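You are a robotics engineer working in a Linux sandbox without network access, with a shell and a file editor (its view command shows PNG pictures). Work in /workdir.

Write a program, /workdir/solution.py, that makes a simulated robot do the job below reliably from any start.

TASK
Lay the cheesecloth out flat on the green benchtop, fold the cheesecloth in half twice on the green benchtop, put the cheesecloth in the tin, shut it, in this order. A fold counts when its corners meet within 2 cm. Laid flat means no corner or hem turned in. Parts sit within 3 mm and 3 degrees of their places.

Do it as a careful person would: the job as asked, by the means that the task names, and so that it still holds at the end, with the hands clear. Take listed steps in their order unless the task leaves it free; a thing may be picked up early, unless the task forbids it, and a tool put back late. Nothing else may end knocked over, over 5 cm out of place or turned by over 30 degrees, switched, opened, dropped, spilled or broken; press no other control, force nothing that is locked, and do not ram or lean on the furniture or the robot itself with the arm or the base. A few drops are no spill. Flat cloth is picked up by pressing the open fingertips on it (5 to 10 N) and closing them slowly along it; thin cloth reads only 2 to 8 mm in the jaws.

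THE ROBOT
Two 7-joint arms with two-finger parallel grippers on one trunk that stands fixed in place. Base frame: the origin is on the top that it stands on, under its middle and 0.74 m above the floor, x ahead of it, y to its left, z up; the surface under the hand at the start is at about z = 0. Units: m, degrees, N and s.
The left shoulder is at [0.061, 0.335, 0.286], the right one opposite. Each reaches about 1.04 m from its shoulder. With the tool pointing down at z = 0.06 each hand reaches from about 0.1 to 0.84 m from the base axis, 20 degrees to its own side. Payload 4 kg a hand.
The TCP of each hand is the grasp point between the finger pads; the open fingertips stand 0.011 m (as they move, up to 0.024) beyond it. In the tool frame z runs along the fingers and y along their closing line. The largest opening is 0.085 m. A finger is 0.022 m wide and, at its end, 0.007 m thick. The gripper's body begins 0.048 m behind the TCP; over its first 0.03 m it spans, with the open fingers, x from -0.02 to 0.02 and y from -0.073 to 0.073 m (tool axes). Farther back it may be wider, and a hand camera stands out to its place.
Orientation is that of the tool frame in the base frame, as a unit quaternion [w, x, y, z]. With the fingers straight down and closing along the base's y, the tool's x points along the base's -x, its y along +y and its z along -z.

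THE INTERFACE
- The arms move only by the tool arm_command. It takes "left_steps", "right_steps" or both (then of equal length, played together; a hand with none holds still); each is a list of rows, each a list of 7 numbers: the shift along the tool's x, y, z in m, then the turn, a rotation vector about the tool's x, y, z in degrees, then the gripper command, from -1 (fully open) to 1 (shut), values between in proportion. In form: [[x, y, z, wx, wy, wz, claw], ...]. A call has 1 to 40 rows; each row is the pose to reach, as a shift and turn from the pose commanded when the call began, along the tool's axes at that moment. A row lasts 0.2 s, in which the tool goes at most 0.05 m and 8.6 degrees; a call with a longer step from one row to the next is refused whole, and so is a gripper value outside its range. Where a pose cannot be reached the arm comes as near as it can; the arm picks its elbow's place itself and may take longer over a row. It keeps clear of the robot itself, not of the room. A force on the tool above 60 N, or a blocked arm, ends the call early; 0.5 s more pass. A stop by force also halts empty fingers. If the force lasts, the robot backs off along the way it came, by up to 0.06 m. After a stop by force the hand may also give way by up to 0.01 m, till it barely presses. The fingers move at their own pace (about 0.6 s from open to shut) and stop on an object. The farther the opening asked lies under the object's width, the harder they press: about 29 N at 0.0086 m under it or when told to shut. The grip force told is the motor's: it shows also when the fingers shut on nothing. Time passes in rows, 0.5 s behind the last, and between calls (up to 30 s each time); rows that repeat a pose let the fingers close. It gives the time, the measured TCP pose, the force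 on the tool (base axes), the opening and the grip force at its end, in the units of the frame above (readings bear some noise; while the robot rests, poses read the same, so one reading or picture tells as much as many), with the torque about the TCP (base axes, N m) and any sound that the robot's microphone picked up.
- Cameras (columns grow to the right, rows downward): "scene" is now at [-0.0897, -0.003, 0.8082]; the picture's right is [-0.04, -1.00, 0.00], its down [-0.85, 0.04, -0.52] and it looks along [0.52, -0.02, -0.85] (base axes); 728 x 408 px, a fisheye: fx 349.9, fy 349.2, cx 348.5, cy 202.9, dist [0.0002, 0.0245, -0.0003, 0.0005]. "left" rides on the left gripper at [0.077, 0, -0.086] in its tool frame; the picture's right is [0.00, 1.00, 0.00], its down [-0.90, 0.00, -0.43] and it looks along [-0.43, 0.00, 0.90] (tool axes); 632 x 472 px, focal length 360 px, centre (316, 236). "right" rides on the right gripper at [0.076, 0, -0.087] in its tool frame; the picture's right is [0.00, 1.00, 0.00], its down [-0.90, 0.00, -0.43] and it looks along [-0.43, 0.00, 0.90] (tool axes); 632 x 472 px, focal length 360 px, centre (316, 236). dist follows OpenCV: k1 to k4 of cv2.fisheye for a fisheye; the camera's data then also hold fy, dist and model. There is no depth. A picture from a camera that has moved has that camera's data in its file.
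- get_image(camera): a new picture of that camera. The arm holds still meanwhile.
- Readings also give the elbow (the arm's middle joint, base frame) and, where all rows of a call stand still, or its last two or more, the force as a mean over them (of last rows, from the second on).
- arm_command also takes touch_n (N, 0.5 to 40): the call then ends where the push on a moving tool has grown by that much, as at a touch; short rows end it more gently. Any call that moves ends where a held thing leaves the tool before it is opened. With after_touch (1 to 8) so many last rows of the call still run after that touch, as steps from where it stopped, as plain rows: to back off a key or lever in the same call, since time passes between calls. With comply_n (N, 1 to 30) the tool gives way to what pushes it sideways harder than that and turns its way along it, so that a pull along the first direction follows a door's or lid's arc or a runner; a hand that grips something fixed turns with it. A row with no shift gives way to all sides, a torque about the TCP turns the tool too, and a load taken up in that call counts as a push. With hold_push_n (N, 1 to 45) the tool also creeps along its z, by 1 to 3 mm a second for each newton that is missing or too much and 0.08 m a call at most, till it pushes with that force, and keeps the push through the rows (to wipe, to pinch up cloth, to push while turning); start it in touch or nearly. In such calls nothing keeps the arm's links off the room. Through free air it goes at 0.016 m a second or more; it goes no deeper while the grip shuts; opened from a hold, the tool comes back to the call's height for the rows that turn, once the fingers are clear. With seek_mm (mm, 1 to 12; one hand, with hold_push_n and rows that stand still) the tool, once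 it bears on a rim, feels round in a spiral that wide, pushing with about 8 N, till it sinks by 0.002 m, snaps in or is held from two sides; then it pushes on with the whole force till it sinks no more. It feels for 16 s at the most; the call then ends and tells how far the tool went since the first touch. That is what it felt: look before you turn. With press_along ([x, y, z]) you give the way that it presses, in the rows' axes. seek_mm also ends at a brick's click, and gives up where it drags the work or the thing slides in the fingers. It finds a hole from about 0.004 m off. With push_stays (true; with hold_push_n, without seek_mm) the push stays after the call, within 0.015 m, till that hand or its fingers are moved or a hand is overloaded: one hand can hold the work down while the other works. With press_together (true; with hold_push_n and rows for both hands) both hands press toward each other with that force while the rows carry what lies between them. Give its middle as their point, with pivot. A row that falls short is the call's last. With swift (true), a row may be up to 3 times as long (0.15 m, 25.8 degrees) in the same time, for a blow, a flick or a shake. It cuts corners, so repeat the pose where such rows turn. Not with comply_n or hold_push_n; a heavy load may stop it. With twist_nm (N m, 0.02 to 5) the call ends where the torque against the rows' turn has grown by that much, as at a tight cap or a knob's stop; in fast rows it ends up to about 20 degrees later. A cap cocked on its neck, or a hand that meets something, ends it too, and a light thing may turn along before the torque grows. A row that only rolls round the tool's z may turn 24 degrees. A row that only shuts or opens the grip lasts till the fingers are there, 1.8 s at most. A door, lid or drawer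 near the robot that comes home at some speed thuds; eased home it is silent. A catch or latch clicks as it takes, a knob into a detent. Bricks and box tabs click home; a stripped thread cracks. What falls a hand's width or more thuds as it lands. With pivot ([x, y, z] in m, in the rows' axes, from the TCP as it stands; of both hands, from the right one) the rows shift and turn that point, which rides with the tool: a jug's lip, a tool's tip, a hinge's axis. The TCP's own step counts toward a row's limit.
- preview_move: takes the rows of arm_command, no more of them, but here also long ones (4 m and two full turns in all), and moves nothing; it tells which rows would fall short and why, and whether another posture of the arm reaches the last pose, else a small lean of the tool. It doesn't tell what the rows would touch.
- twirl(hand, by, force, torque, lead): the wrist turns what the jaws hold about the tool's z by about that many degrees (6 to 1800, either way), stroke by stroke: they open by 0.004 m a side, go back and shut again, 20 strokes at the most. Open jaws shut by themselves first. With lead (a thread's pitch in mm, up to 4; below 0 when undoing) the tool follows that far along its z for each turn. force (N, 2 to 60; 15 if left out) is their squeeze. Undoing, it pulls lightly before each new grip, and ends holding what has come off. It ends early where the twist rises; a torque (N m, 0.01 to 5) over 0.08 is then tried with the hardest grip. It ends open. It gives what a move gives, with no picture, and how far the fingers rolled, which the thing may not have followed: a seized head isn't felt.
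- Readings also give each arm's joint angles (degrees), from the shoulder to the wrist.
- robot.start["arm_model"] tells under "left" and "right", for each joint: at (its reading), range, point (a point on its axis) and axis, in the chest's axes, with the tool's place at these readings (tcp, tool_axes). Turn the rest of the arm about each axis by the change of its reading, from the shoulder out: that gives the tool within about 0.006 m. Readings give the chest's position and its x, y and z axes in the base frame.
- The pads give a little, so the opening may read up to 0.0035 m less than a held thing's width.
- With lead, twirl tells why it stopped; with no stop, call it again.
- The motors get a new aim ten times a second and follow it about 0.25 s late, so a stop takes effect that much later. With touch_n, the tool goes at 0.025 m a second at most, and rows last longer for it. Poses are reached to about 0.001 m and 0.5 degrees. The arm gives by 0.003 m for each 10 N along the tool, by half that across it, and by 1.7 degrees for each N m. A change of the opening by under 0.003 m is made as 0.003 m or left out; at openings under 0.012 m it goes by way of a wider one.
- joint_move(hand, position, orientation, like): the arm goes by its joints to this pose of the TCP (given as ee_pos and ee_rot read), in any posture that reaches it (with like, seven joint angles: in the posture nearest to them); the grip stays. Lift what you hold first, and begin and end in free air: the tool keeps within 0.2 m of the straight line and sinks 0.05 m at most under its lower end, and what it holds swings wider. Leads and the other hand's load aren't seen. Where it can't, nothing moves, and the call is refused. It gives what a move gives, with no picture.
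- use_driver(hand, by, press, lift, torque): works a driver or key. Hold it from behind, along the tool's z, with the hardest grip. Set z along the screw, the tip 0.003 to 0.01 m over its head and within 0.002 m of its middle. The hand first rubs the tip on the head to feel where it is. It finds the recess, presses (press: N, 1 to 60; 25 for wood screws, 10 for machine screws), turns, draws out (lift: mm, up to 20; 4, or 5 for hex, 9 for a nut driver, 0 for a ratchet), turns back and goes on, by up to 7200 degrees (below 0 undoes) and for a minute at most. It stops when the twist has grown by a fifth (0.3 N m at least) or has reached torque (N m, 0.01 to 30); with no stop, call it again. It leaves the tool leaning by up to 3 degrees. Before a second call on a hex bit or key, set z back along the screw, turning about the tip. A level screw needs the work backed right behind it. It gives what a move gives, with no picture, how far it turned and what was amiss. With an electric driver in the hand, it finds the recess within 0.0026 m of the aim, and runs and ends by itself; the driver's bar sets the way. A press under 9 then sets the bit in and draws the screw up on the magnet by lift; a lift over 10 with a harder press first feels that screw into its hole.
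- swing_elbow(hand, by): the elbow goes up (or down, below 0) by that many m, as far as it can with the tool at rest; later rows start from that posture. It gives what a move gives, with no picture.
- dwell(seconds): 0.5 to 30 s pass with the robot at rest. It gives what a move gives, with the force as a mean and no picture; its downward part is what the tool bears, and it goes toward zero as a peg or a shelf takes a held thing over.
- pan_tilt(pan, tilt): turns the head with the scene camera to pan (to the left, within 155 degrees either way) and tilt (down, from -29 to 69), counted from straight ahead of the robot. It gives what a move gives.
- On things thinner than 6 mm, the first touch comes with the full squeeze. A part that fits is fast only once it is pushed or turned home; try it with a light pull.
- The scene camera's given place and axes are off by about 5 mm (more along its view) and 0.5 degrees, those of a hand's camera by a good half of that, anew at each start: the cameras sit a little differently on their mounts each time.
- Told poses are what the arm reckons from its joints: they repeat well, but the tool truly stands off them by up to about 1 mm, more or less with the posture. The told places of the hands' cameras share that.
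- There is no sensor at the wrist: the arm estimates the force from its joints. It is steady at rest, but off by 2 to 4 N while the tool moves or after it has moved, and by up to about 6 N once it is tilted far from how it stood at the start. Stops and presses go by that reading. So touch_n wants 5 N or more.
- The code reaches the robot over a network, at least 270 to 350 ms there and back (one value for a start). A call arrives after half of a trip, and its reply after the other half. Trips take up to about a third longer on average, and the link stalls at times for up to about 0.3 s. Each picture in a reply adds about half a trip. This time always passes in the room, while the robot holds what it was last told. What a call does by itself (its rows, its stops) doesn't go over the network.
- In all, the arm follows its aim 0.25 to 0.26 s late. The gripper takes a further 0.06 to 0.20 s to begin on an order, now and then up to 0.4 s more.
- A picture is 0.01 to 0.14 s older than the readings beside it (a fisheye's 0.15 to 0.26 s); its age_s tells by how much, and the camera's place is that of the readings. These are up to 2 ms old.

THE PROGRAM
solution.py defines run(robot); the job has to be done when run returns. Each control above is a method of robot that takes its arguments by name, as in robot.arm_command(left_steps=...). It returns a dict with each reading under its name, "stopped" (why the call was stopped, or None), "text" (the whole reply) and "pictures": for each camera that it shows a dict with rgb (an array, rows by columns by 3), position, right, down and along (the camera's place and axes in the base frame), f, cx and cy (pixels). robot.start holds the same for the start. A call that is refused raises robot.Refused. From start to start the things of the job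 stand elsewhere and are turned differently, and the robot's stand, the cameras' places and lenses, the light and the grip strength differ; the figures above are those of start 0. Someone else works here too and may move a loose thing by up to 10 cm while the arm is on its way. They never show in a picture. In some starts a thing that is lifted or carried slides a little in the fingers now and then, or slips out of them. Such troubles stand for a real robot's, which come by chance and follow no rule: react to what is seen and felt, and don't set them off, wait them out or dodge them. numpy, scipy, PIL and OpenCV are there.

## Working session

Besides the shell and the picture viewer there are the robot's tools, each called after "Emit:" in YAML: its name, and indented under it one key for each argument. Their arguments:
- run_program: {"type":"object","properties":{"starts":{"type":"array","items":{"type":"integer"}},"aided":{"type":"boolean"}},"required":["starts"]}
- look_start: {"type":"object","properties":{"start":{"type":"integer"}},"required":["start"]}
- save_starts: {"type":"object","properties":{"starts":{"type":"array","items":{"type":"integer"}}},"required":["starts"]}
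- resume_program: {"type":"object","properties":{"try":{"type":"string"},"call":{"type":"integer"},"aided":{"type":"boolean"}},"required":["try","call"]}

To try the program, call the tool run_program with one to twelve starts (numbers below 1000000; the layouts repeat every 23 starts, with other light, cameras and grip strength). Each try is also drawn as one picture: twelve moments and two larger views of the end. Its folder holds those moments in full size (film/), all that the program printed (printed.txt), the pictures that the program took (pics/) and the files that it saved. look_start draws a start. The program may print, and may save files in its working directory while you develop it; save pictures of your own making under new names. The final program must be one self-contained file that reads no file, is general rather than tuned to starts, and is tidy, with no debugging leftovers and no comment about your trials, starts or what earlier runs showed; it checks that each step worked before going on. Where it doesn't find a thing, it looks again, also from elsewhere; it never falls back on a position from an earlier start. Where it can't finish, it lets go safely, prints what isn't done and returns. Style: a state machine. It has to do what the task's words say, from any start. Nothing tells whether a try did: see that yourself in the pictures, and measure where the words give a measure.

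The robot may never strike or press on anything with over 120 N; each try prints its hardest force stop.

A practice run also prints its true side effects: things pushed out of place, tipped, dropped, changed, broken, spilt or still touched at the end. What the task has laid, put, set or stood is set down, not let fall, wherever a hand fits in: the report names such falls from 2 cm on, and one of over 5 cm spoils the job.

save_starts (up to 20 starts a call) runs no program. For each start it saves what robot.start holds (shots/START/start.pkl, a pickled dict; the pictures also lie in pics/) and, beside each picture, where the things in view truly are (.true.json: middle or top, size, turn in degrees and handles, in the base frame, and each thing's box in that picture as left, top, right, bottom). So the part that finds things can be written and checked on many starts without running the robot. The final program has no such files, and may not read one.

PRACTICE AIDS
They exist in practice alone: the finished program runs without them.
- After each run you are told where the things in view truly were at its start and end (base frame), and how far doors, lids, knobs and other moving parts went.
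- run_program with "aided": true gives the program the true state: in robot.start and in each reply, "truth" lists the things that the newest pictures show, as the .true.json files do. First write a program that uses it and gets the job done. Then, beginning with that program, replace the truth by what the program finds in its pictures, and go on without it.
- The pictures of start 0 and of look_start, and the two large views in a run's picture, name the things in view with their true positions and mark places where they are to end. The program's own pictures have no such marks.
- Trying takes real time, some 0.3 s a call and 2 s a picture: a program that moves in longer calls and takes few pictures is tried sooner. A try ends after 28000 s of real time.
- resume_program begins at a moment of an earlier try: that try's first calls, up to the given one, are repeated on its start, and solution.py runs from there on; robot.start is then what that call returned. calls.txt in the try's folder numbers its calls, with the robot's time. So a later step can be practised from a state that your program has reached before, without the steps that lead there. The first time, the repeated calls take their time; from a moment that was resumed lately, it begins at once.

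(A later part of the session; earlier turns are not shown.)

View /tmp/m.png

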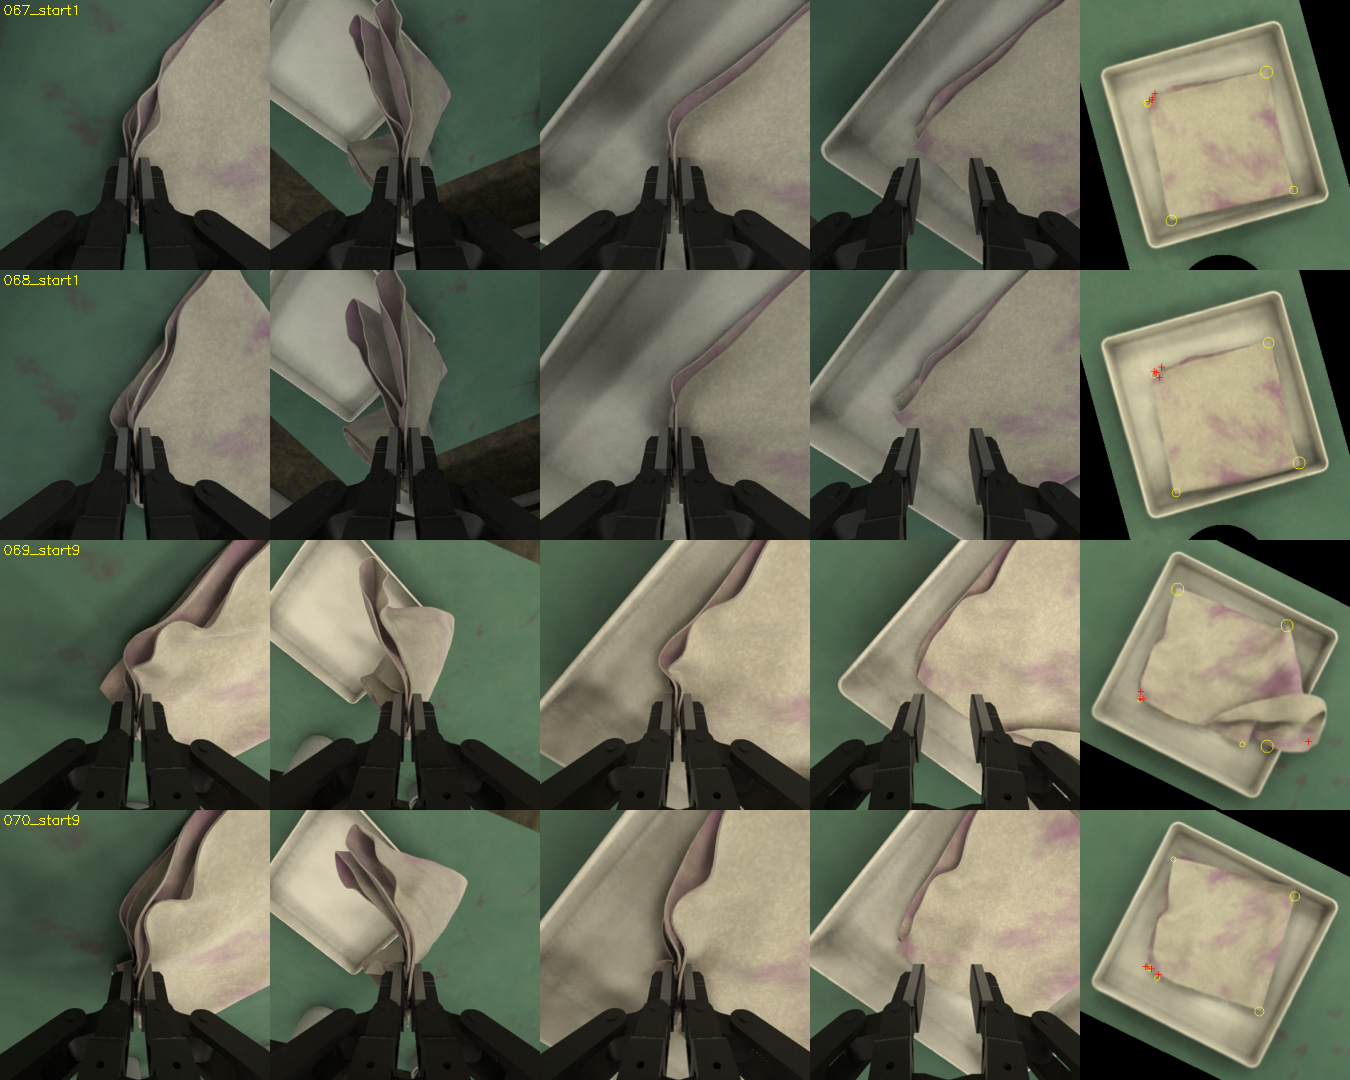

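```bash
cd /workdir; wc -l src/*.py dev/*; cat src/1_base.py
```

```text
   417 src/1_base.py
   480 src/2_see.py
   280 src/3_plan.py
   482 src/4_job.py
    97 dev/9_dev.py
     2 dev/a.sh
    12 dev/a6.py
    31 dev/act.py
     2 dev/build.sh
    13 dev/cam.py
     7 dev/crop.py
    14 dev/e1.py
    54 dev/e10.py
    18 dev/e11.py
    54 dev/e12.py
    58 dev/e13.py
    17 dev/e14.py
    26 dev/e15.py
    19 dev/e2.py
    28 dev/e3.py
    29 dev/e4.py
    13 dev/e5.py
    30 dev/e6.py
     5 dev/e7.py
     5 dev/e8.py
    18 dev/e9.py
    17 dev/f1.py
    64 dev/f2.py
    25 dev/lays.py
    10 dev/ld.py
    14 dev/mont.py
     6 dev/off.py
    19 dev/pick.py
    21 dev/r.sh
     2 dev/s.sh
    11 dev/seq.py
    27 dev/spr.py
    14 dev/st.py
    18 dev/sum.py
    11 dev/t1.py
    18 dev/t2.py
    12 dev/t3.py
     8 dev/t4.py
    31 dev/t5.py
    11 dev/variant.py
    40 dev/x1.py
    62 dev/xlib.py
   208 dev/ylib.py
  2860 total
"""Lay the cheesecloth flat, fold it in half twice, put it in the tin and shut the tin.

The job is a state machine (class Job). Every state looks, acts, looks again and names the
next state from what it saw. Lengths are in metres and angles in degrees, in the base frame.
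"""
import itertools
import math
import re
from collections import Counter
from contextlib import suppress
from dataclasses import dataclass, replace

import cv2
import numpy as np
from scipy.optimize import least_squares
from scipy.spatial.transform import Rotation

# The things
CLOTH = 0.35
TIN, TIN_RIM, TIN_FLOOR = 0.244, 0.045, 0.004
LID, LID_PLATE, LID_PLUG = 0.248, 0.011, 0.008
KNOB = 0.036

# The robot
HANDS = ("left", "right")
SIDE = {"left": 1.0, "right": -1.0}
SHOULDER = {hand: np.array([0.06, 0.33 * SIDE[hand], 0.286]) for hand in HANDS}
UPPER_ARM, FOREARM, HAND_LENGTH = 0.421, 0.314, 0.333
FINGERTIP = 0.024
WIDE = 0.085
CAMERA_MOUNT = np.array([0.077, 0.0, -0.086])
CAMERA_LEAN = 12.5
FINGER_ROW = 0.595
# Balls that cover a hand (tool axes, from the fingertips) and the fixed posts: x, y, z, radius
HAND_BALLS = np.array([[0, 0.04, -0.08, 0.03], [0, -0.04, -0.08, 0.03], [0, 0, -0.14, 0.045],
                       [0.08, 0, -0.115, 0.03], [0, 0, -0.23, 0.05], [0, 0, -0.33, 0.055]])
POST_BALLS = np.array([[-0.11 * z, 0, z, 0.06] for z in np.arange(0, 0.7, 0.04)]
                      + [[*SHOULDER[hand][:2], z, 0.055] for hand in HANDS for z in np.arange(0, 0.33, 0.04)])


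class Setback(Exception):
    """A step did not go as planned; the job looks again and carries on."""


class Lost(Setback):
    """A thing is not where it was last seen."""


class Stuck(Exception):
    """The job cannot be finished."""


# ---------------------------------------------------------------- plane geometry

def length(v):
    return float(np.linalg.norm(v))


def unit(v):
    return np.asarray(v, float) / (length(v) + 1e-12)


def heading(v):
    return math.degrees(math.atan2(v[1], v[0]))


def direction(angle):
    return np.array([math.cos(math.radians(angle)), math.sin(math.radians(angle))])


def leftward(v):
    return np.array([-v[1], v[0]])


def wrap(angle, period=360.0):
    return (angle + period / 2) % period - period / 2


def ramp(value, good, bad):
    """0 at or beyond the good value, 1 at the bad one, and more past it."""
    return max(0.0, (value - good) / (bad - good))


def square(centre, yaw, size):
    return np.array([centre + direction(yaw + 45 + 90 * k) * size / math.sqrt(2) for k in range(4)])


def sides(polygon):
    return zip(polygon, np.roll(polygon, -1, axis=0))


def depth_inside(polygon, points):
    """How far the points lie inside a convex anticlockwise polygon; below 0 outside it."""
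    return np.min([(np.asarray(points) - a) @ leftward(unit(b - a)) for a, b in sides(polygon)], axis=0)


def clearance(first, second):
    """The gap between two convex anticlockwise polygons; below 0 where they overlap."""
    return max(-((other - a) @ leftward(unit(b - a))).max()
               for one, other in ((first, second), (second, first)) for a, b in sides(one))


def anticlockwise(polygon):
    polygon = np.asarray(polygon, float)
    return polygon if cv2.contourArea(polygon.astype(np.float32), True) > 0 else polygon[::-1]


def bounding_rectangle(points):
    return anticlockwise(cv2.boxPoints(cv2.minAreaRect((np.asarray(points) * 1000).astype(np.float32))) / 1000)


@dataclass
class Box:
    """The tin or the lid: a square, with the height and the slope of its top."""
    centre: np.ndarray
    yaw: float
    size: float
    z: float
    slope: tuple = (0.0, 0.0)

    def outline(self, margin=0.0):
        return square(self.centre, self.yaw, self.size + 2 * margin)

    def tilt(self):
        return math.degrees(math.atan(length(self.slope)))


# ---------------------------------------------------------------- poses and reach

@dataclass
class Pose:
    """Where the shut fingertips are, how the hand is turned, and how wide it is open.

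    The fingers close across yaw and the camera looks toward it. The wrist leans toward
    the lean vector, by its length in degrees.
    """
    xy: np.ndarray
    z: float
    yaw: float
    gap: float
    lean: tuple = (0.0, 0.0)

    def but(self, **changes):
        return replace(self, **changes)

    def shifted(self, by, **changes):
        return replace(self, xy=self.xy + by, **changes)

    def axes(self):
        cos, sin = direction(self.yaw)
        tip_over = cv2.Rodrigues(np.radians([-self.lean[1], self.lean[0], 0.0]))[0]
        return tip_over @ np.array([[-cos, -sin, 0], [-sin, cos, 0], [0, 0, -1]])

    def tip(self):
        return np.array([*self.xy, self.z])

    def tcp(self):
        return self.tip() - FINGERTIP * self.axes()[:, 2]

    def wrist(self):
        return self.tip() - HAND_LENGTH * self.axes()[:, 2]

    def balls(self):
        return np.column_stack([self.tip() + HAND_BALLS[:, :3] @ self.axes().T, HAND_BALLS[:, 3]])


def retreat(gap):
    """How far the fingertips draw back as they open."""
    return 0.013 * (gap / WIDE) ** 2.3


def between(start, end, share, pivot=None):
    """The pose at that share of the way: on a line, or on an arc round the pivot."""
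    def mix(a, b):
        return np.asarray(a, float) * (1 - share) + np.asarray(b, float) * share
    xy = mix(start.xy, end.xy)
    if pivot is not None:
        a, b = start.xy - pivot, end.xy - pivot
        xy = pivot + mix(length(a), length(b)) * direction(mix(heading(a), heading(b)))
    return Pose(xy, float(mix(start.z, end.z)), float(mix(start.yaw, end.yaw)), end.gap, mix(start.lean, end.lean))


def easiest_yaw(hand, xy):
    """The yaw that puts the last joint in the middle of its range."""
    return heading(xy - SHOULDER[hand][:2]) - 180


def yaw_choices(hand, xy, yaw, period):
    """All yaws within the last joint's range that equal this one up to the period."""
    middle = easiest_yaw(hand, xy)
    first = middle - 170 + (yaw - middle + 170) % period
    return list(np.arange(first, middle + 170, period))


def elbow_of(hand, wrist):
    """Where the elbow is when it stands as high as it can."""
    reach = wrist - SHOULDER[hand]
    span, radius = length(reach), length(reach[:2])
    cos = (UPPER_ARM ** 2 + span ** 2 - FOREARM ** 2) / (2 * UPPER_ARM * span)
    pitch = math.atan2(reach[2], radius) + math.acos(max(-1.0, min(1.0, cos)))
    return SHOULDER[hand] + UPPER_ARM * np.array([*(unit(reach[:2]) * math.cos(pitch)), math.sin(pitch)])


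def angle_between(first, second):
    return math.degrees(math.acos(np.clip(unit(first) @ unit(second), -1, 1)))


def plain_posture(hand, pose):
    """The joint angles for a pose with the elbow up and the arm in one upright plane."""
    wrist = pose.wrist()
    elbow, out = elbow_of(hand, wrist), unit(wrist[:2] - SHOULDER[hand][:2])
    upper = elbow - SHOULDER[hand]
    return [-SIDE[hand] * heading(out), heading((upper[2], upper[:2] @ out)), 0.0, angle_between(upper, wrist - elbow),
            0.0, angle_between(wrist - elbow, pose.tip() - wrist), SIDE[hand] * float(easiest_yaw(hand, wrist[:2]) - pose.yaw)]


def limb_balls(*joints):
    return np.array([[*point, 0.05] for a, b in zip(joints, joints[1:]) for point in np.linspace(a, b, 10)])


def ball_gap(first, second):
    apart = np.linalg.norm(first[:, None, :3] - second[None, :, :3], axis=2)
    return float((apart - first[:, None, 3] - second[None, :, 3]).min())


def strain(hand, pose):
    """How hard a pose is for the arm: 0 is easy, and over 1 is out of reach."""
    wrist = pose.wrist()
    reach = wrist - SHOULDER[hand]
    bend = angle_between(wrist - elbow_of(hand, wrist), pose.tip() - wrist)
    roll = abs(pose.yaw - easiest_yaw(hand, wrist[:2]))
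    return max(ramp(length(reach), 0.275, 0.25), ramp(length(reach), 0.68, 0.725), ramp(length(reach[:2]), 0.22, 0.12),
               ramp(bend, 104, 115), ramp(roll, 135, 166), ramp(ball_gap(pose.balls(), POST_BALLS), 0.055, 0.02))


def crowding(poses):
    """How near the two arms come to each other: 0 is well apart, and over 1 too near."""
    arms = [np.vstack([pose.balls(), limb_balls(SHOULDER[hand], elbow_of(hand, pose.wrist()), pose.wrist())])
            for hand, pose in poses.items()]
    return ramp(ball_gap(*arms), 0.08, 0.035) if len(arms) == 2 else 0.0


def eased(hand, pose, level_fingers=True):
    """The pose, leaned as far as helps the arm, and its cost. Level fingers keep equal height."""
    best = strain(hand, pose), pose
    way = direction(pose.yaw) if level_fingers else unit(pose.xy - SHOULDER[hand][:2])
    for angle in (5, -5, 10, -10, 15, -15, 20, -20):
        if best[0] <= abs(angle) * 0.015:
            break
        leaned = pose.but(lean=np.add(pose.lean, way * angle))
        cost = strain(hand, leaned) + abs(angle) * 0.015
        if cost < best[0]:
            best = cost, leaned
    return best


def easiest(hand, pose, period, level_fingers=True):
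    """The eased pose with the best of the yaws that equal this one up to the period, and its cost."""
    return min((eased(hand, pose.but(yaw=yaw), level_fingers) for yaw in yaw_choices(hand, pose.xy, pose.yaw, period)),
               key=lambda option: option[0])


def viewpoint(hand, target, height, yaw=0.0, period=30.0):
    """The easiest pose from which the hand's camera looks straight down on the target, and its cost."""
    options = []
    for choice, lower in itertools.product(yaw_choices(hand, target, yaw, period), (0.0, 0.05, 0.1)):
        pose = Pose(np.zeros(2), 0.0, choice, WIDE, direction(choice) * CAMERA_LEAN)
        camera = pose.tcp() + pose.axes() @ CAMERA_MOUNT
        pose = pose.but(xy=target - camera[:2], z=height - lower - camera[2])
        options.append((strain(hand, pose) + 6 * lower + abs(choice - easiest_yaw(hand, target)) / 1000, pose))
    return min(options, key=lambda option: option[0])


def rest_pose(hand, swing=25):
    """Out of the way: swung to its own side by that angle."""
    xy = SHOULDER[hand][:2] + 0.38 * direction(swing * SIDE[hand])
    return Pose(xy, 0.22, easiest_yaw(hand, xy) - 0.6 * swing * SIDE[hand], WIDE)


# ---------------------------------------------------------------- motion

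@dataclass
class Leg:
    """One stretch of a move: where the hands go, how far a row takes them, and its fewest rows."""
    poses: dict
    step: float = 0.04
    rows: int = 1
    arc: bool = False


class Arms:
    """Moves the hands and keeps their newest readings."""

    def __init__(self, robot):
        self.robot = robot
        self.gap = {hand: WIDE for hand in HANDS}
        self.take(robot.start)

    def take(self, reading):
        self.reading = reading
        self.pose = {hand: self.measured(hand) for hand in HANDS}

    def frame(self, hand):
        w, x, y, z = self.reading[hand + "_ee_rot"]
        return np.array(self.reading[hand + "_ee_pos"]), Rotation.from_quat([x, y, z, w]).as_matrix()

    def measured(self, hand):
        tcp, axes = self.frame(hand)
        tip = tcp + FINGERTIP * axes[:, 2]
        lean = unit(-axes[:2, 2]) * math.degrees(math.acos(min(1.0, -axes[2, 2])))
        upright = cv2.Rodrigues(np.radians([lean[1], -lean[0], 0.0]))[0] @ axes
        expected = easiest_yaw(hand, tip[:2]) - SIDE[hand] * self.reading[hand + "_joint angles"][6]
        yaw = expected + wrap(heading(-upright[:2, 0]) - expected)
        return Pose(tip[:2], tip[2], yaw, self.gap[hand], lean)

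    def opening(self, hand):
        return self.reading[hand + "_opening"]

    def balls(self, hand):
        pose = self.pose[hand]
        return np.vstack([pose.balls(), limb_balls(SHOULDER[hand], self.reading[hand + "_elbow"], pose.wrist())])

    def all(self, hands=HANDS, **changes):
        return {hand: self.pose[hand].but(**changes) for hand in hands}

    def send(self, path, **options):
        """Play up to 40 rows of poses in one call; returns why it stopped, if it did."""
        steps = {}
        for hand in path[0]:
            tcp, axes = self.frame(hand)
            steps[hand + "_steps"] = [
                [*map(float, axes.T @ (row[hand].tcp() - tcp)),
                 *map(float, Rotation.from_matrix(axes.T @ row[hand].axes()).as_rotvec(degrees=True)),
                 1 - 2 * min(row[hand].gap, WIDE) / WIDE] for row in path]
        reading = self.robot.arm_command(**steps, **options)
        last = re.search(r"row (\d+)", reading["stopped"] or "")
        done = min(int(last.group(1)), len(path)) if last else len(path)
        self.gap.update({hand: pose.gap for hand, pose in path[done - 1].items()})
        self.take(reading)
        return done, reading["stopped"]

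    def rows(self, legs):
        """The legs cut into rows, each with the number of its leg."""
        now = {hand: self.pose[hand] for leg in legs for hand in leg.poses}
        path = []
        for number, leg in enumerate(legs):
            goal = {**now, **leg.poses}
            pivot = {hand: SHOULDER[hand][:2] if leg.arc else None for hand in now}
            count = leg.rows
            for hand in leg.poses:
                way = [between(now[hand], goal[hand], k / 6, pivot[hand]).tcp() for k in range(7)]
                turn = abs(goal[hand].yaw - now[hand].yaw) + length(np.subtract(goal[hand].lean, now[hand].lean))
                far = 6 * np.linalg.norm(np.diff(way, axis=0), axis=1).max()
                count = max(count, math.ceil(far / leg.step - 0.05), math.ceil(turn / 8))
            path += [(number, {hand: between(now[hand], goal[hand], k / count, pivot[hand]) for hand in now})
                     for k in range(1, count + 1)]
            now = goal
        return path

    def move(self, *legs, touch=None, watch=False, within=0.02):
        """Follow the legs. Returns False where a touch, or with watch a lost load, ended it early."""
        legs = [leg if isinstance(leg, Leg) else Leg(leg) for leg in legs]
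        goal = {hand: pose for leg in legs for hand, pose in leg.poses.items()}
        path, hitches = self.rows(legs), 0
        while path:
            done, stopped = self.send([row for _, row in path[:40]], **({"touch_n": touch} if touch else {}))
            lost = bool(stopped) and "left the tool" in stopped
            if stopped and (watch if lost else touch):
                return False
            hitches += bool(stopped)
            if hitches > 3 or (stopped and not lost):
                raise Setback("a move was stopped: " + stopped)
            number, row = path[done - 1]
            path = path[done:]
            if stopped or (path and any(length(row[hand].tip() - self.pose[hand].tip()) > 0.004 for hand in row)):
                hitches += not stopped
                legs = legs[path[0][0] if path else number:]
                path = self.rows(legs)
        for hand, pose in goal.items():
            if not self.reached(hand, pose, within):
                raise Setback(f"the {hand} hand fell short of its pose")
        return True

    def reached(self, hand, pose, within=0.02):
        return length(pose.tip() - self.pose[hand].tip()) < within and abs(pose.yaw - self.pose[hand].yaw) < 10

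    def twisted(self, hand):
        """Whether the arm has strayed from its plain posture, where joints run into their stops."""
        plain = plain_posture(hand, self.pose[hand])
        return abs(self.reading[hand + "_joint angles"][0] - plain[0]) > 30

    def go_by_joints(self, hand, pose):
        x, y, z, w = map(float, Rotation.from_matrix(pose.axes()).as_quat())
        self.take(self.robot.joint_move(hand=hand, position=list(map(float, pose.tcp())), orientation=[w, x, y, z],
                                        like=plain_posture(hand, pose)))

    def travel(self, poses, height=0.13):
        """Go up, across and down to these poses. An arm that is twisted or held up goes by its joints."""
        up = {hand: self.pose[hand].but(z=max(self.pose[hand].z, height)) for hand in poses}
        over = {hand: pose.but(z=max(pose.z, height)) for hand, pose in poses.items()}
        direct = {hand: pose for hand, pose in over.items() if not self.twisted(hand)}
        if not all(self.reached(hand, pose, 0.005) for hand, pose in over.items()):
            with suppress(Setback):
                self.move(up, Leg({**up, **direct}, step=0.045, arc=True))
        for hand in list(poses) * 2:
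            if self.twisted(hand) or not self.reached(hand, over[hand]):
                with suppress(self.robot.Refused):
                    self.go_by_joints(hand, over[hand])
        for hand, pose in over.items():
            if not self.reached(hand, pose, 0.05):
                raise Setback(f"the {hand} arm found no way to its pose")
        if any(pose.z < height or pose.gap != self.gap[hand] for hand, pose in poses.items()):
            self.move(Leg(poses, rows=2), within=0.05)

    def lift(self, hands, by):
        """Straight up; this also takes the give of a press out of the arms."""
        self.move({hand: self.pose[hand].but(z=self.pose[hand].z + by) for hand in hands}, within=1.0)
```

```bash
cd /workdir; cat src/2_see.py
```

```text
# ---------------------------------------------------------------- pictures

def disc(radius):
    size = 2 * int(round(radius)) + 1
    return cv2.getStructuringElement(cv2.MORPH_ELLIPSE, (size, size))


def morph(mask, operation, radius):
    return cv2.morphologyEx(mask.astype(np.uint8), operation, disc(radius)).astype(bool)


def largest_contour(mask):
    contours = cv2.findContours(mask.astype(np.uint8), cv2.RETR_EXTERNAL, cv2.CHAIN_APPROX_NONE)[0]
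    return max(contours, key=cv2.contourArea)[:, 0] if contours else None


class Colours:
    """What each pixel shows, from its log(G/R), log(G/B) and log(R) relative to the benchtop's."""

    def __init__(self, values, valid):
        self.values, self.valid = values, valid
        self.not_red, self.not_blue, self.light = np.moveaxis(values, -1, 0)
        bright = self.light > 0.62
        self.green = valid & ~bright & (self.not_red > -0.15) & (self.not_blue > -0.14)
        self.blue = valid & ~self.green & (self.not_blue - 0.6 * self.not_red < -0.11) & (self.not_red > -0.34)
        self.warm = valid & ~self.blue & (bright | (self.not_red < -0.17))
        self.pale = self.warm & (self.light > 0.25)


class Grid:
    """A square raster on a level plane."""

    def __init__(self, centre, reach, step):
        self.step, self.origin = step, np.asarray(centre) - reach
        ticks = np.arange(0, 2 * reach, step)
        self.points = np.stack(np.meshgrid(ticks, ticks), axis=-1) + self.origin

    def world(self, cells):
        return self.origin + np.asarray(cells, float) * self.step

    def cells(self, points):
        return np.round((np.asarray(points) - self.origin) / self.step).astype(np.int32)

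    def fill(self, polygon):
        mask = np.zeros(self.points.shape[:2], np.uint8)
        return cv2.fillPoly(mask, [self.cells(polygon)], 1).astype(bool)


class View:
    """One picture, with its camera's pose and the parts of the robot that may hide things."""

    def __init__(self, picture, bench_colour, robot_balls, on_hand):
        self.lens, self.robot_balls = picture, robot_balls
        self.told_position = np.array(picture["position"], float)
        self.told_axes = np.array([picture[name] for name in ("right", "down", "along")], float).T
        self.correct(np.zeros(6))
        red, green, blue = np.moveaxis(np.log(cv2.GaussianBlur(np.float32(picture["rgb"]), (0, 0), 0.7) + 3), -1, 0)
        values = np.stack([green - red, green - blue, red], axis=-1)
        valid = np.ones(red.shape, bool)
        if on_hand:
            valid[int(FINGER_ROW * len(valid)):] = False
        self.bench_colour = self.find_bench_colour(values[valid][::5], bench_colour)
        self.colours = Colours(np.float32(values - self.bench_colour), valid)

    @staticmethod
    def find_bench_colour(samples, known):
        if known is None:
            lit = samples[samples[:, 2] > math.log(35)]
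            greenness = lit[:, 0] + lit[:, 1]
            known = np.median(lit[greenness >= np.percentile(greenness, 90)], axis=0)
        alike = np.abs(samples[:, :2] - known[:2]).max(axis=1) < 0.07
        return np.median(samples[alike], axis=0) if alike.mean() > 0.05 else known

    def correct(self, error):
        """Allow for the way that the camera sits on its mount: a shift and a turn in its own axes."""
        self.position = self.told_position + self.told_axes @ error[:3]
        self.axes = self.told_axes @ Rotation.from_rotvec(error[3:]).as_matrix()

    def pixels(self, points, z):
        lens = self.lens
        x, y, depth = np.moveaxis((np.insert(points, 2, z, axis=-1) - self.position) @ self.axes, -1, 0)
        if lens.get("model") == "fisheye":
            radius = np.hypot(x, y) + 1e-9
            angle = np.arctan2(radius, depth)
            scale = angle * (1 + sum(k * angle ** (2 * n + 2) for n, k in enumerate(lens["dist"]))) / radius
        else:
            scale = 1 / np.maximum(depth, 1e-3)
        return np.stack([lens["cx"] + lens["f"] * x * scale, lens["cy"] + lens.get("fy", lens["f"]) * y * scale], -1)

    def on_plane(self, pixels, z, slope=(0.0, 0.0), through=(0.0, 0.0)):
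        """Where the rays of a hand camera's pixels meet a plane."""
        lens = self.lens
        rays = np.insert((pixels - [lens["cx"], lens["cy"]]) / lens["f"], 2, 1.0, axis=-1) @ self.axes.T
        normal = np.array([-slope[0], -slope[1], 1.0])
        reach = (np.array([*through, z]) - self.position) @ normal / (rays @ normal)
        return self.position[:2] + rays[..., :2] * reach[..., None]

    def shadow(self, point, z):
        """Where the line of sight through a point meets the level z, and how much it magnifies."""
        scale = (self.position[2] - z) / (self.position[2] - point[2])
        return self.position[:2] + (point[:2] - self.position[:2]) * scale, scale

    def cover(self, box, margin):
        """The part of the benchtop that a box hides."""
        base = box.outline(margin)
        top = [self.shadow(np.array([*corner, box.z]), 0.0)[0] for corner in base]
        return cv2.convexHull(np.vstack([base, top]).astype(np.float32))[:, 0]

    def sample(self, points, z):
        where = self.pixels(points, z).astype(np.float32)
        valid = cv2.remap(self.colours.valid.astype(np.float32), where, None, cv2.INTER_LINEAR) > 0.99
        return Colours(cv2.remap(self.colours.values, where, None, cv2.INTER_LINEAR), valid)

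    def from_above(self, grid, z):
        """The picture as seen from straight above, without what the robot hides."""
        seen = self.sample(grid.points, z)
        hidden = np.zeros(seen.valid.shape, np.uint8)
        for ball in self.robot_balls[self.robot_balls[:, 2] < self.position[2] - 0.12]:
            centre, scale = self.shadow(ball, z)
            radius = (1.15 * ball[3] + 0.005) * scale / grid.step
            cv2.circle(hidden, tuple(map(int, grid.cells(centre))), int(radius), 1, -1)
        return Colours(seen.values, seen.valid & (hidden == 0))


def mount_error(views, boxes):
    """How a hand camera sits on its mount, found by matching the benchtop between its pictures."""
    grid = Grid(np.mean([view.position[:2] for view in views], axis=0), 0.42, 0.0015)
    patch, play = 24, 9
    marks, usable = [], []
    for view in views:
        seen = view.from_above(grid, 0.0)
        bench = morph(morph(seen.green, cv2.MORPH_CLOSE, 7), cv2.MORPH_ERODE, 4) & seen.valid
        for box in boxes:
            bench &= ~grid.fill(view.cover(box, 0.02))
        usable.append(cv2.erode(bench.astype(np.uint8), np.ones((2 * patch + 1,) * 2, np.uint8), borderValue=0))
        stains = cv2.GaussianBlur(np.ascontiguousarray(seen.not_red), (0, 0), 1.0)
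        marks.append(stains - cv2.GaussianBlur(stains, (0, 0), 8))
    matches = []
    for i, j in itertools.combinations(range(len(views)), 2):
        pairs, edge = [], patch + play
        for row, column in itertools.product(range(edge, len(grid.points) - edge, 16), repeat=2):
            if usable[i][row, column] and usable[j][row, column]:
                fit = cv2.matchTemplate(marks[j][row - edge:row + edge + 1, column - edge:column + edge + 1],
                                        marks[i][row - patch:row + patch + 1, column - patch:column + patch + 1],
                                        cv2.TM_CCOEFF_NORMED)
                _, best, _, (x, y) = cv2.minMaxLoc(fit)
                if best > 0.7 and 0 < x < 2 * play and 0 < y < 2 * play:
                    fine = [(a - b) / (2 * (a + b - 2 * best) - 1e-9)
                            for a, b in ((fit[y, x - 1], fit[y, x + 1]), (fit[y - 1, x], fit[y + 1, x]))]
                    pairs.append([[column, row], [column + x - play + fine[0], row + y - play + fine[1]]])
        if pairs:
            places = grid.world(pairs)
            matches.append((i, j, views[i].pixels(places[:, 0], 0.0), views[j].pixels(places[:, 1], 0.0)))
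    usual = np.array([0.003] * 3 + [0.005] * 3)

    def misfit(scaled):
        for view in views:
            view.correct(scaled * usual)
        apart = [(views[i].on_plane(a, 0.0) - views[j].on_plane(b, 0.0)).ravel() / 0.001 for i, j, a, b in matches]
        return np.concatenate(apart + [scaled])

    return least_squares(misfit, np.zeros(6), loss="soft_l1").x * usual


# ---------------------------------------------------------------- finding the bench, the tin and the lid

def find_bench(view):
    grid = Grid((0.3, 0.0), 1.1, 0.004)
    green = morph(view.from_above(grid, 0.0).green, cv2.MORPH_OPEN, 4)
    _, labels, stats, _ = cv2.connectedComponentsWithStats(green.astype(np.uint8))
    large = np.flatnonzero(stats[:, cv2.CC_STAT_AREA] * grid.step ** 2 > 0.01)
    cells = np.argwhere(np.isin(labels, large) & green)[:, ::-1]
    return bounding_rectangle(grid.world(cells)) if len(cells) * grid.step ** 2 > 0.2 else None


def refine_bench(bench, views):
    """Move each side of the benchtop's outline onto the edge that the hand camera sees."""
    lines, across = [], np.arange(-0.04, 0.04, 0.001)
    for a, b in sides(bench):
        out, shares, offsets = -leftward(unit(b - a)), [], []
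        along = np.linspace(0.03, 0.97, 120)
        for view in views:
            seen = view.sample((a + np.outer(along, b - a))[:, None] + across[:, None] * out, 0.0)
            floor = ~seen.green & ~seen.blue & ~seen.pale
            clean = seen.valid.all(axis=1) & seen.green[:, :8].all(axis=1) & (floor[:, -8:].mean(axis=1) > 0.7)
            shares += list(along[clean])
            offsets += list(across[0] + 0.001 * seen.green[clean].sum(axis=1))
        start = slope = 0.0
        if len(offsets) >= 15:
            start, slope = least_squares(lambda p: np.append(p[0] + p[1] * np.array(shares) - offsets, p[1] * 0.1),
                                         [np.median(offsets), 0.0], loss="cauchy", f_scale=0.002).x
        lines.append((a + start * out, b + (start + slope) * out))
    return np.array([crossing(lines[k - 1], lines[k]) for k in range(4)])


def crossing(first, second):
    (a, b), (c, d) = first, second
    return a + (b - a) * np.linalg.solve(np.column_stack([b - a, c - d]), c - a)[0]


def search_box(view, is_lid, near, reach, z):
    """The best place for the lid or the tin within reach of a point, or None where nothing fits."""
    size = LID if is_lid else TIN
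    grid = Grid(near, reach + 0.22, 0.004)
    seen = view.from_above(grid, z)
    own = seen.blue if is_lid else seen.pale
    inside = np.float32(own) - seen.green - (seen.pale if is_lid else seen.blue)
    outside = np.float32(seen.green) - own
    seen_at_all = np.float32(seen.valid)
    stamp, best = Grid((0.0, 0.0), 0.202, 0.004), (0.0, None)
    allowed = np.linalg.norm(grid.points - near, axis=-1) < reach
    for yaw in np.arange(0, 90, 5.0):
        body = np.float32(stamp.fill(square(np.zeros(2), yaw, size)))
        ring = stamp.fill(square(np.zeros(2), yaw, size + 0.04)) - body
        body, ring = body / body.sum(), ring / ring.sum()
        score = cv2.filter2D(inside, -1, body) + 0.6 * cv2.filter2D(outside, -1, ring)
        score /= 0.3 + 0.7 * cv2.filter2D(seen_at_all, -1, body)
        _, top, _, cell = cv2.minMaxLoc(score * allowed)
        if top > best[0]:
            best = top, Box(grid.world(cell), yaw, size, z)
    return best[1] if best[0] > 0.75 else None


def fit_box(view, guess, is_lid):
    """Fit the rim of the tin, or the lid's plate with its height and slope, to a close picture."""
    colours = view.colours
    own = morph(colours.blue if is_lid else colours.valid & ~colours.green & ~colours.blue, cv2.MORPH_OPEN, 2)
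    other = morph(colours.valid & ~own if is_lid else colours.green, cv2.MORPH_OPEN, 2)
    border = (own & morph(other, cv2.MORPH_DILATE, 1)) | (other & morph(own, cv2.MORPH_DILATE, 1))
    pixels = np.argwhere(border)[:, ::-1].astype(float)

    def box_of(p):
        return replace(guess, centre=p[:2], yaw=math.degrees(p[2]), z=p[3], slope=p[4:6])

    def local(p, chosen):
        box = box_of(p)
        places = view.on_plane(chosen, box.z, box.slope, box.centre) - box.centre
        ahead = direction(box.yaw)
        return np.column_stack([places @ way * math.hypot(1, way @ box.slope) for way in (ahead, leftward(ahead))])

    def misfit(p, chosen):
        freedom = np.array([0.02, 0.02, 0.02]) if is_lid else np.array([20.0, 20.0, 20.0])
        return np.append(np.abs(local(p, chosen)).max(axis=1) - guess.size / 2, (p[3:] - [guess.z, 0, 0]) * freedom)

    p = np.array([*guess.centre, math.radians(guess.yaw), guess.z, 0.0, 0.0])
    for band in (0.03, 0.012, 0.004, 0.003):
        place = np.abs(local(p, pixels))
        chosen = pixels[(np.abs(place.max(axis=1) - guess.size / 2) < band) & (place.min(axis=1) < 0.105)]
        if len(chosen) < 150:
            return None
        p = least_squares(misfit, p, args=(chosen,), loss="soft_l1", f_scale=band / 5, x_scale="jac").x
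    place = local(p, chosen)
    on_each_axis = [np.sum(np.abs(place[:, k]) > np.abs(place[:, 1 - k])) for k in (0, 1)]
    return box_of(p) if min(on_each_axis) > 60 else None


# ---------------------------------------------------------------- finding the cloth

@dataclass
class Tip:
    """A point of the cloth's outline that may be a corner."""
    xy: np.ndarray
    inward: float
    opening: float
    arc: float
    merit: float


class Cloth:
    """The cloth's silhouette in one picture."""

    def __init__(self, grid, seen, contour):
        self.grid, self.seen = grid, seen
        points = anticlockwise(grid.world(contour))
        self.mask = grid.fill(points)
        self.area = cv2.contourArea(points.astype(np.float32))
        self.centre = grid.points[self.mask].mean(axis=0)
        self.whole = not (morph(self.mask, cv2.MORPH_DILATE, 3) & ~seen.valid).any()
        run = np.append(0, np.cumsum([length(b - a) for a, b in sides(points)]))
        even = np.arange(0, run[-1], 0.002)
        points = np.column_stack([np.interp(even, run[:-1], points[:, k], period=run[-1]) for k in (0, 1)])
        self.outline = (np.roll(points, 1, axis=0) + points + np.roll(points, -1, axis=0)) / 3
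        self.girth = 0.002 * len(self.outline)

    def angles(self, span):
        """At each point of the outline, the heading of the stretch ahead and the inner angle."""
        ahead, behind = (np.roll(self.outline, shift, axis=0) - self.outline for shift in (-span, span))
        forward = np.degrees(np.arctan2(ahead[:, 1], ahead[:, 0]))
        return forward, (np.degrees(np.arctan2(behind[:, 1], behind[:, 0])) - forward) % 360

    def tips(self):
        """The points where the outline juts out; sharp right angles have the most merit."""
        (_, fine), (forward, middle), (_, coarse) = (self.angles(span) for span in (4, 12, 24))
        blend, found = (fine + middle) / 2, []
        for k in np.flatnonzero(middle < 150):
            if blend[k] <= blend.take(range(k - 8, k + 9), mode="wrap").min():
                merit = 1 - ramp(fine[k], 110, 175) - abs(middle[k] - 92) / 120 - abs(coarse[k] - 90) / 150
                found.append(Tip(self.outline[k], forward[k] + middle[k] / 2, middle[k], 0.002 * k, merit))
        return sorted(found, key=lambda tip: -tip.merit)

    def corners(self):
        """The corners of the four-sided figure that fits the outline, from the hems next to them."""
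        corners = bounding_rectangle(self.outline)
        for band, stretch in ((0.04, 1.0), (0.015, 1.0), (0.007, 0.13)):
            hems = []
            for a, b in sides(corners):
                ahead = unit(b - a)
                along, across = (self.outline - a) @ ahead, (self.outline - a) @ leftward(ahead)
                near = (np.abs(across) < band) & (along > 0.025) & (along < length(b - a) - 0.025)
                hems.append([self.line(near & (np.abs(along - end) < stretch), (a, b)) for end in (0, length(b - a))])
            corners = np.array([crossing(hems[k - 1][1], hems[k][0]) for k in range(4)])
        return corners

    def line(self, chosen, otherwise):
        if chosen.sum() < 15:
            return otherwise
        fit = cv2.fitLine(np.float32(self.outline[chosen] * 1000), cv2.DIST_L1, 0, 0.01, 0.01)[:, 0]
        return fit[2:] / 1000, fit[2:] / 1000 + fit[:2]

    def blunting(self, corners):
        """How far each of these corners lies from the outline."""
        return np.array([np.linalg.norm(self.outline - corner, axis=1).min() for corner in corners])

    def waviness(self, corners):
        """How far the outline strays from the four-sided figure."""
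        return float(np.abs(depth_inside(corners, self.outline)).max())

    def shaped(self, long_side, short_side):
        """The corners if the silhouette is a rectangle, but for turned corners, with sides in these ranges."""
        if not self.whole or self.area < 0.9 * long_side[0] * short_side[0]:
            return None
        try:
            corners = self.corners()
        except np.linalg.LinAlgError:
            return None
        lengths = np.array([length(b - a) for a, b in sides(corners)])
        lengths = lengths if lengths[::2].sum() > lengths[1::2].sum() else np.roll(lengths, 1)
        sized = all(low < side < high for side, (low, high) in zip(lengths, (long_side, short_side) * 2))
        skew = abs(length(corners[0] - corners[2]) - length(corners[1] - corners[3]))
        return corners if sized and skew < 0.03 and self.blunting(corners).max() < 0.045 else None

    def flaws(self, corners):
        """Where the outline falls short of the rectangle: points on the rectangle, with the outward heading."""
        found = [(corner, heading(unit(corner - corners[k - 1]) + unit(corner - corners[(k + 1) % 4])))
                 for k, corner in enumerate(corners) if self.blunting(corners)[k] > 0.012]
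        for a, b in sides(corners):
            hem = np.linspace(a + 0.04 * unit(b - a), b - 0.04 * unit(b - a), 30)
            missing = self.blunting(hem)
            if missing.max() > 0.011:
                found.append((hem[missing.argmax()], heading(b - a) - 90))
        return found

    def creases(self, margin):
        """Where the cloth shades itself, more than the margin inside its outline."""
        light = cv2.GaussianBlur(np.ascontiguousarray(self.seen.light), (0, 0), 1.2)
        shade = cv2.morphologyEx(light, cv2.MORPH_BLACKHAT, disc(10))
        return self.grid.points[(shade > 0.13) & morph(self.mask, cv2.MORPH_ERODE, margin / self.grid.step)]


def find_cloth(view, grid, bench, boxes, z=0.002):
    """The largest pale thing on the benchtop that is none of the boxes."""
    seen = view.from_above(grid, z)
    cell = 0.001 / grid.step
    free = morph(grid.fill(bench), cv2.MORPH_DILATE, 4 * cell) | (seen.light > 0.4)
    free &= depth_inside(bench, grid.points) > -0.12
    for box in boxes:
        free &= ~grid.fill(view.cover(box, 0.005))
    core = morph(seen.pale & free, cv2.MORPH_OPEN, 2)
    near_core = morph(core, cv2.MORPH_CLOSE, 10 * cell) | morph(core, cv2.MORPH_DILATE, 2 * cell)
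    contour = largest_contour(near_core & seen.warm & free & (grid.fill(bench) | seen.pale))
    if contour is None or cv2.contourArea(contour) * grid.step ** 2 < 0.003:
        return None
    return Cloth(grid, seen, contour)


def find_cloth_in_tin(view, tin):
    """The cloth on the tin's floor, which it is redder or yellower than."""
    grid = Grid(tin.centre, 0.19, 0.001)
    seen = view.from_above(grid, TIN_FLOOR + 0.005)
    floor = grid.fill(tin.outline(-0.008)) & seen.valid
    warmth = cv2.GaussianBlur(seen.not_blue - 1.2 * seen.not_red, (0, 0), 2)
    levels = np.uint8(np.clip(warmth[floor] * 400, 0, 255))
    low, high = np.percentile(levels, (10, 75))
    contour = largest_contour(morph(floor & (warmth * 400 > (low + high) / 2), cv2.MORPH_OPEN, 6))
    if high - low < 14 or contour is None or cv2.contourArea(contour) * grid.step ** 2 < 0.003:
        return None
    return Cloth(grid, seen, contour)


class Eyes:
    """Takes the pictures and keeps track of the benchtop, the tin and the lid."""

    def __init__(self, robot, arms):
        self.robot, self.arms = robot, arms
        self.bench_colour, self.mount = {}, {}
        self.bench = self.tin = self.lid = self.hand = None

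    def view(self, camera):
        picture = self.robot.get_image(camera=camera)["pictures"][camera]
        balls = np.vstack([POST_BALLS[POST_BALLS[:, 2] < 0.33], *map(self.arms.balls, HANDS)])
        view = View(picture, self.bench_colour.get(camera), balls, camera in HANDS)
        view.correct(self.mount.get(camera, np.zeros(6)))
        self.bench_colour.setdefault(camera, view.bench_colour)
        return view

    def overviews(self):
        """Scene pictures with the arms out of the way, from one direction of the head after another."""
        self.arms.travel({hand: rest_pose(hand, 65) for hand in HANDS})
        for pan, tilt in ((0, 62), (30, 55), (-30, 55), (0, 45)):
            self.arms.take(self.robot.pan_tilt(pan=pan, tilt=tilt))
            yield self.view("scene")

    def look_down(self, target, height, yaw=0.0, period=30.0, hand=None):
        """A picture from straight above the target, by the calibrated hand if that reaches."""
        options = {each: viewpoint(each, target, height, yaw, period) for each in ([hand] if hand else HANDS)}
        hand = min(options, key=lambda each: options[each][0] - 0.7 * (each == self.hand))
        self.arms.travel({each: options[each][1] if each == hand else rest_pose(each) for each in HANDS})
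        return self.view(hand)

    def survey(self):
        """Find the benchtop, the tin and the lid in the scene camera's pictures."""
        tin = lid = None
        for view in self.overviews():
            self.bench = find_bench(view) if self.bench is None else self.bench
            if self.bench is not None:
                tin = tin or search_box(view, False, self.bench.mean(axis=0), 0.65, TIN_RIM / 2)
                lid = lid or search_box(view, True, self.bench.mean(axis=0), 0.65, LID_PLATE)
            if lid and self.tin and clearance(lid.outline(), self.tin.outline()) < 0:
                tin = self.tin
            if tin and lid:
                self.tin, self.lid = replace(tin, z=TIN_RIM), lid
                return
        raise Setback("the benchtop, the tin or the lid is not to be seen")

    def calibrate(self):
        """Learn how the camera of the hand nearest to the tin sits, and where the benchtop ends."""
        hand = self.hand = min(HANDS, key=lambda each: abs(length(self.tin.centre - SHOULDER[each][:2]) - 0.4))
        middle = np.array([0.38, 0.08 * SIDE[hand]])
        easy = easiest_yaw(hand, middle)
        views = [self.look_down(middle + shift, height, easy + turn, 360.0, hand) for shift, height, turn in (
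            ((0.04, 0.0), 0.55, 85 * SIDE[hand]), ((-0.04, 0.0), 0.38, 0.0), ((0.0, 0.08 * SIDE[hand]), 0.5, -85 * SIDE[hand]))]
        self.mount[hand] = mount_error(views, [self.tin, self.lid])
        for view in views:
            view.correct(self.mount[hand])
        self.bench = refine_bench(self.bench, views)

    def measure(self, box, is_lid, hand):
        """The tin or the lid as a close picture shows it, and that picture."""
        for _ in range(3):
            view = self.look_down(box.centre, box.z + 0.42, box.yaw, 90.0, hand)
            found = search_box(view, is_lid, box.centre, 0.14, box.z)
            if found is None:
                break
            aimed, box = length(found.centre - box.centre) < 0.04, found
            fitted = fit_box(view, found, is_lid)
            if fitted and aimed:
                lies_flat = is_lid and abs(fitted.z - LID_PLATE) < 0.005 and fitted.tilt() < 1.5
                return replace(fitted, z=LID_PLATE, slope=(0.0, 0.0)) if lies_flat else fitted, view
        raise Lost("the lid is not where it was" if is_lid else "the tin is not where it was")

    def boxes_moved(self, view):
        """Whether bare benchtop shows where the tin or the lid should be."""
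        for box in (self.tin, self.lid):
            grid = Grid(box.centre, 0.18, 0.004)
            if view.from_above(grid, box.z).green[grid.fill(box.outline(-0.02))].mean() > 0.04:
                return True
        return False

    def cloth_in(self, view, centre, reach, step):
        return find_cloth(view, Grid(centre, reach, step), self.bench, [self.tin, self.lid])

    def search_cloth(self):
        """Where the scene camera sees the cloth on the benchtop, or None."""
        for view in self.overviews():
            cloth = self.cloth_in(view, self.bench.mean(axis=0), 0.75, 0.002)
            if cloth and cloth.area > 0.008:
                return cloth
        return None
```

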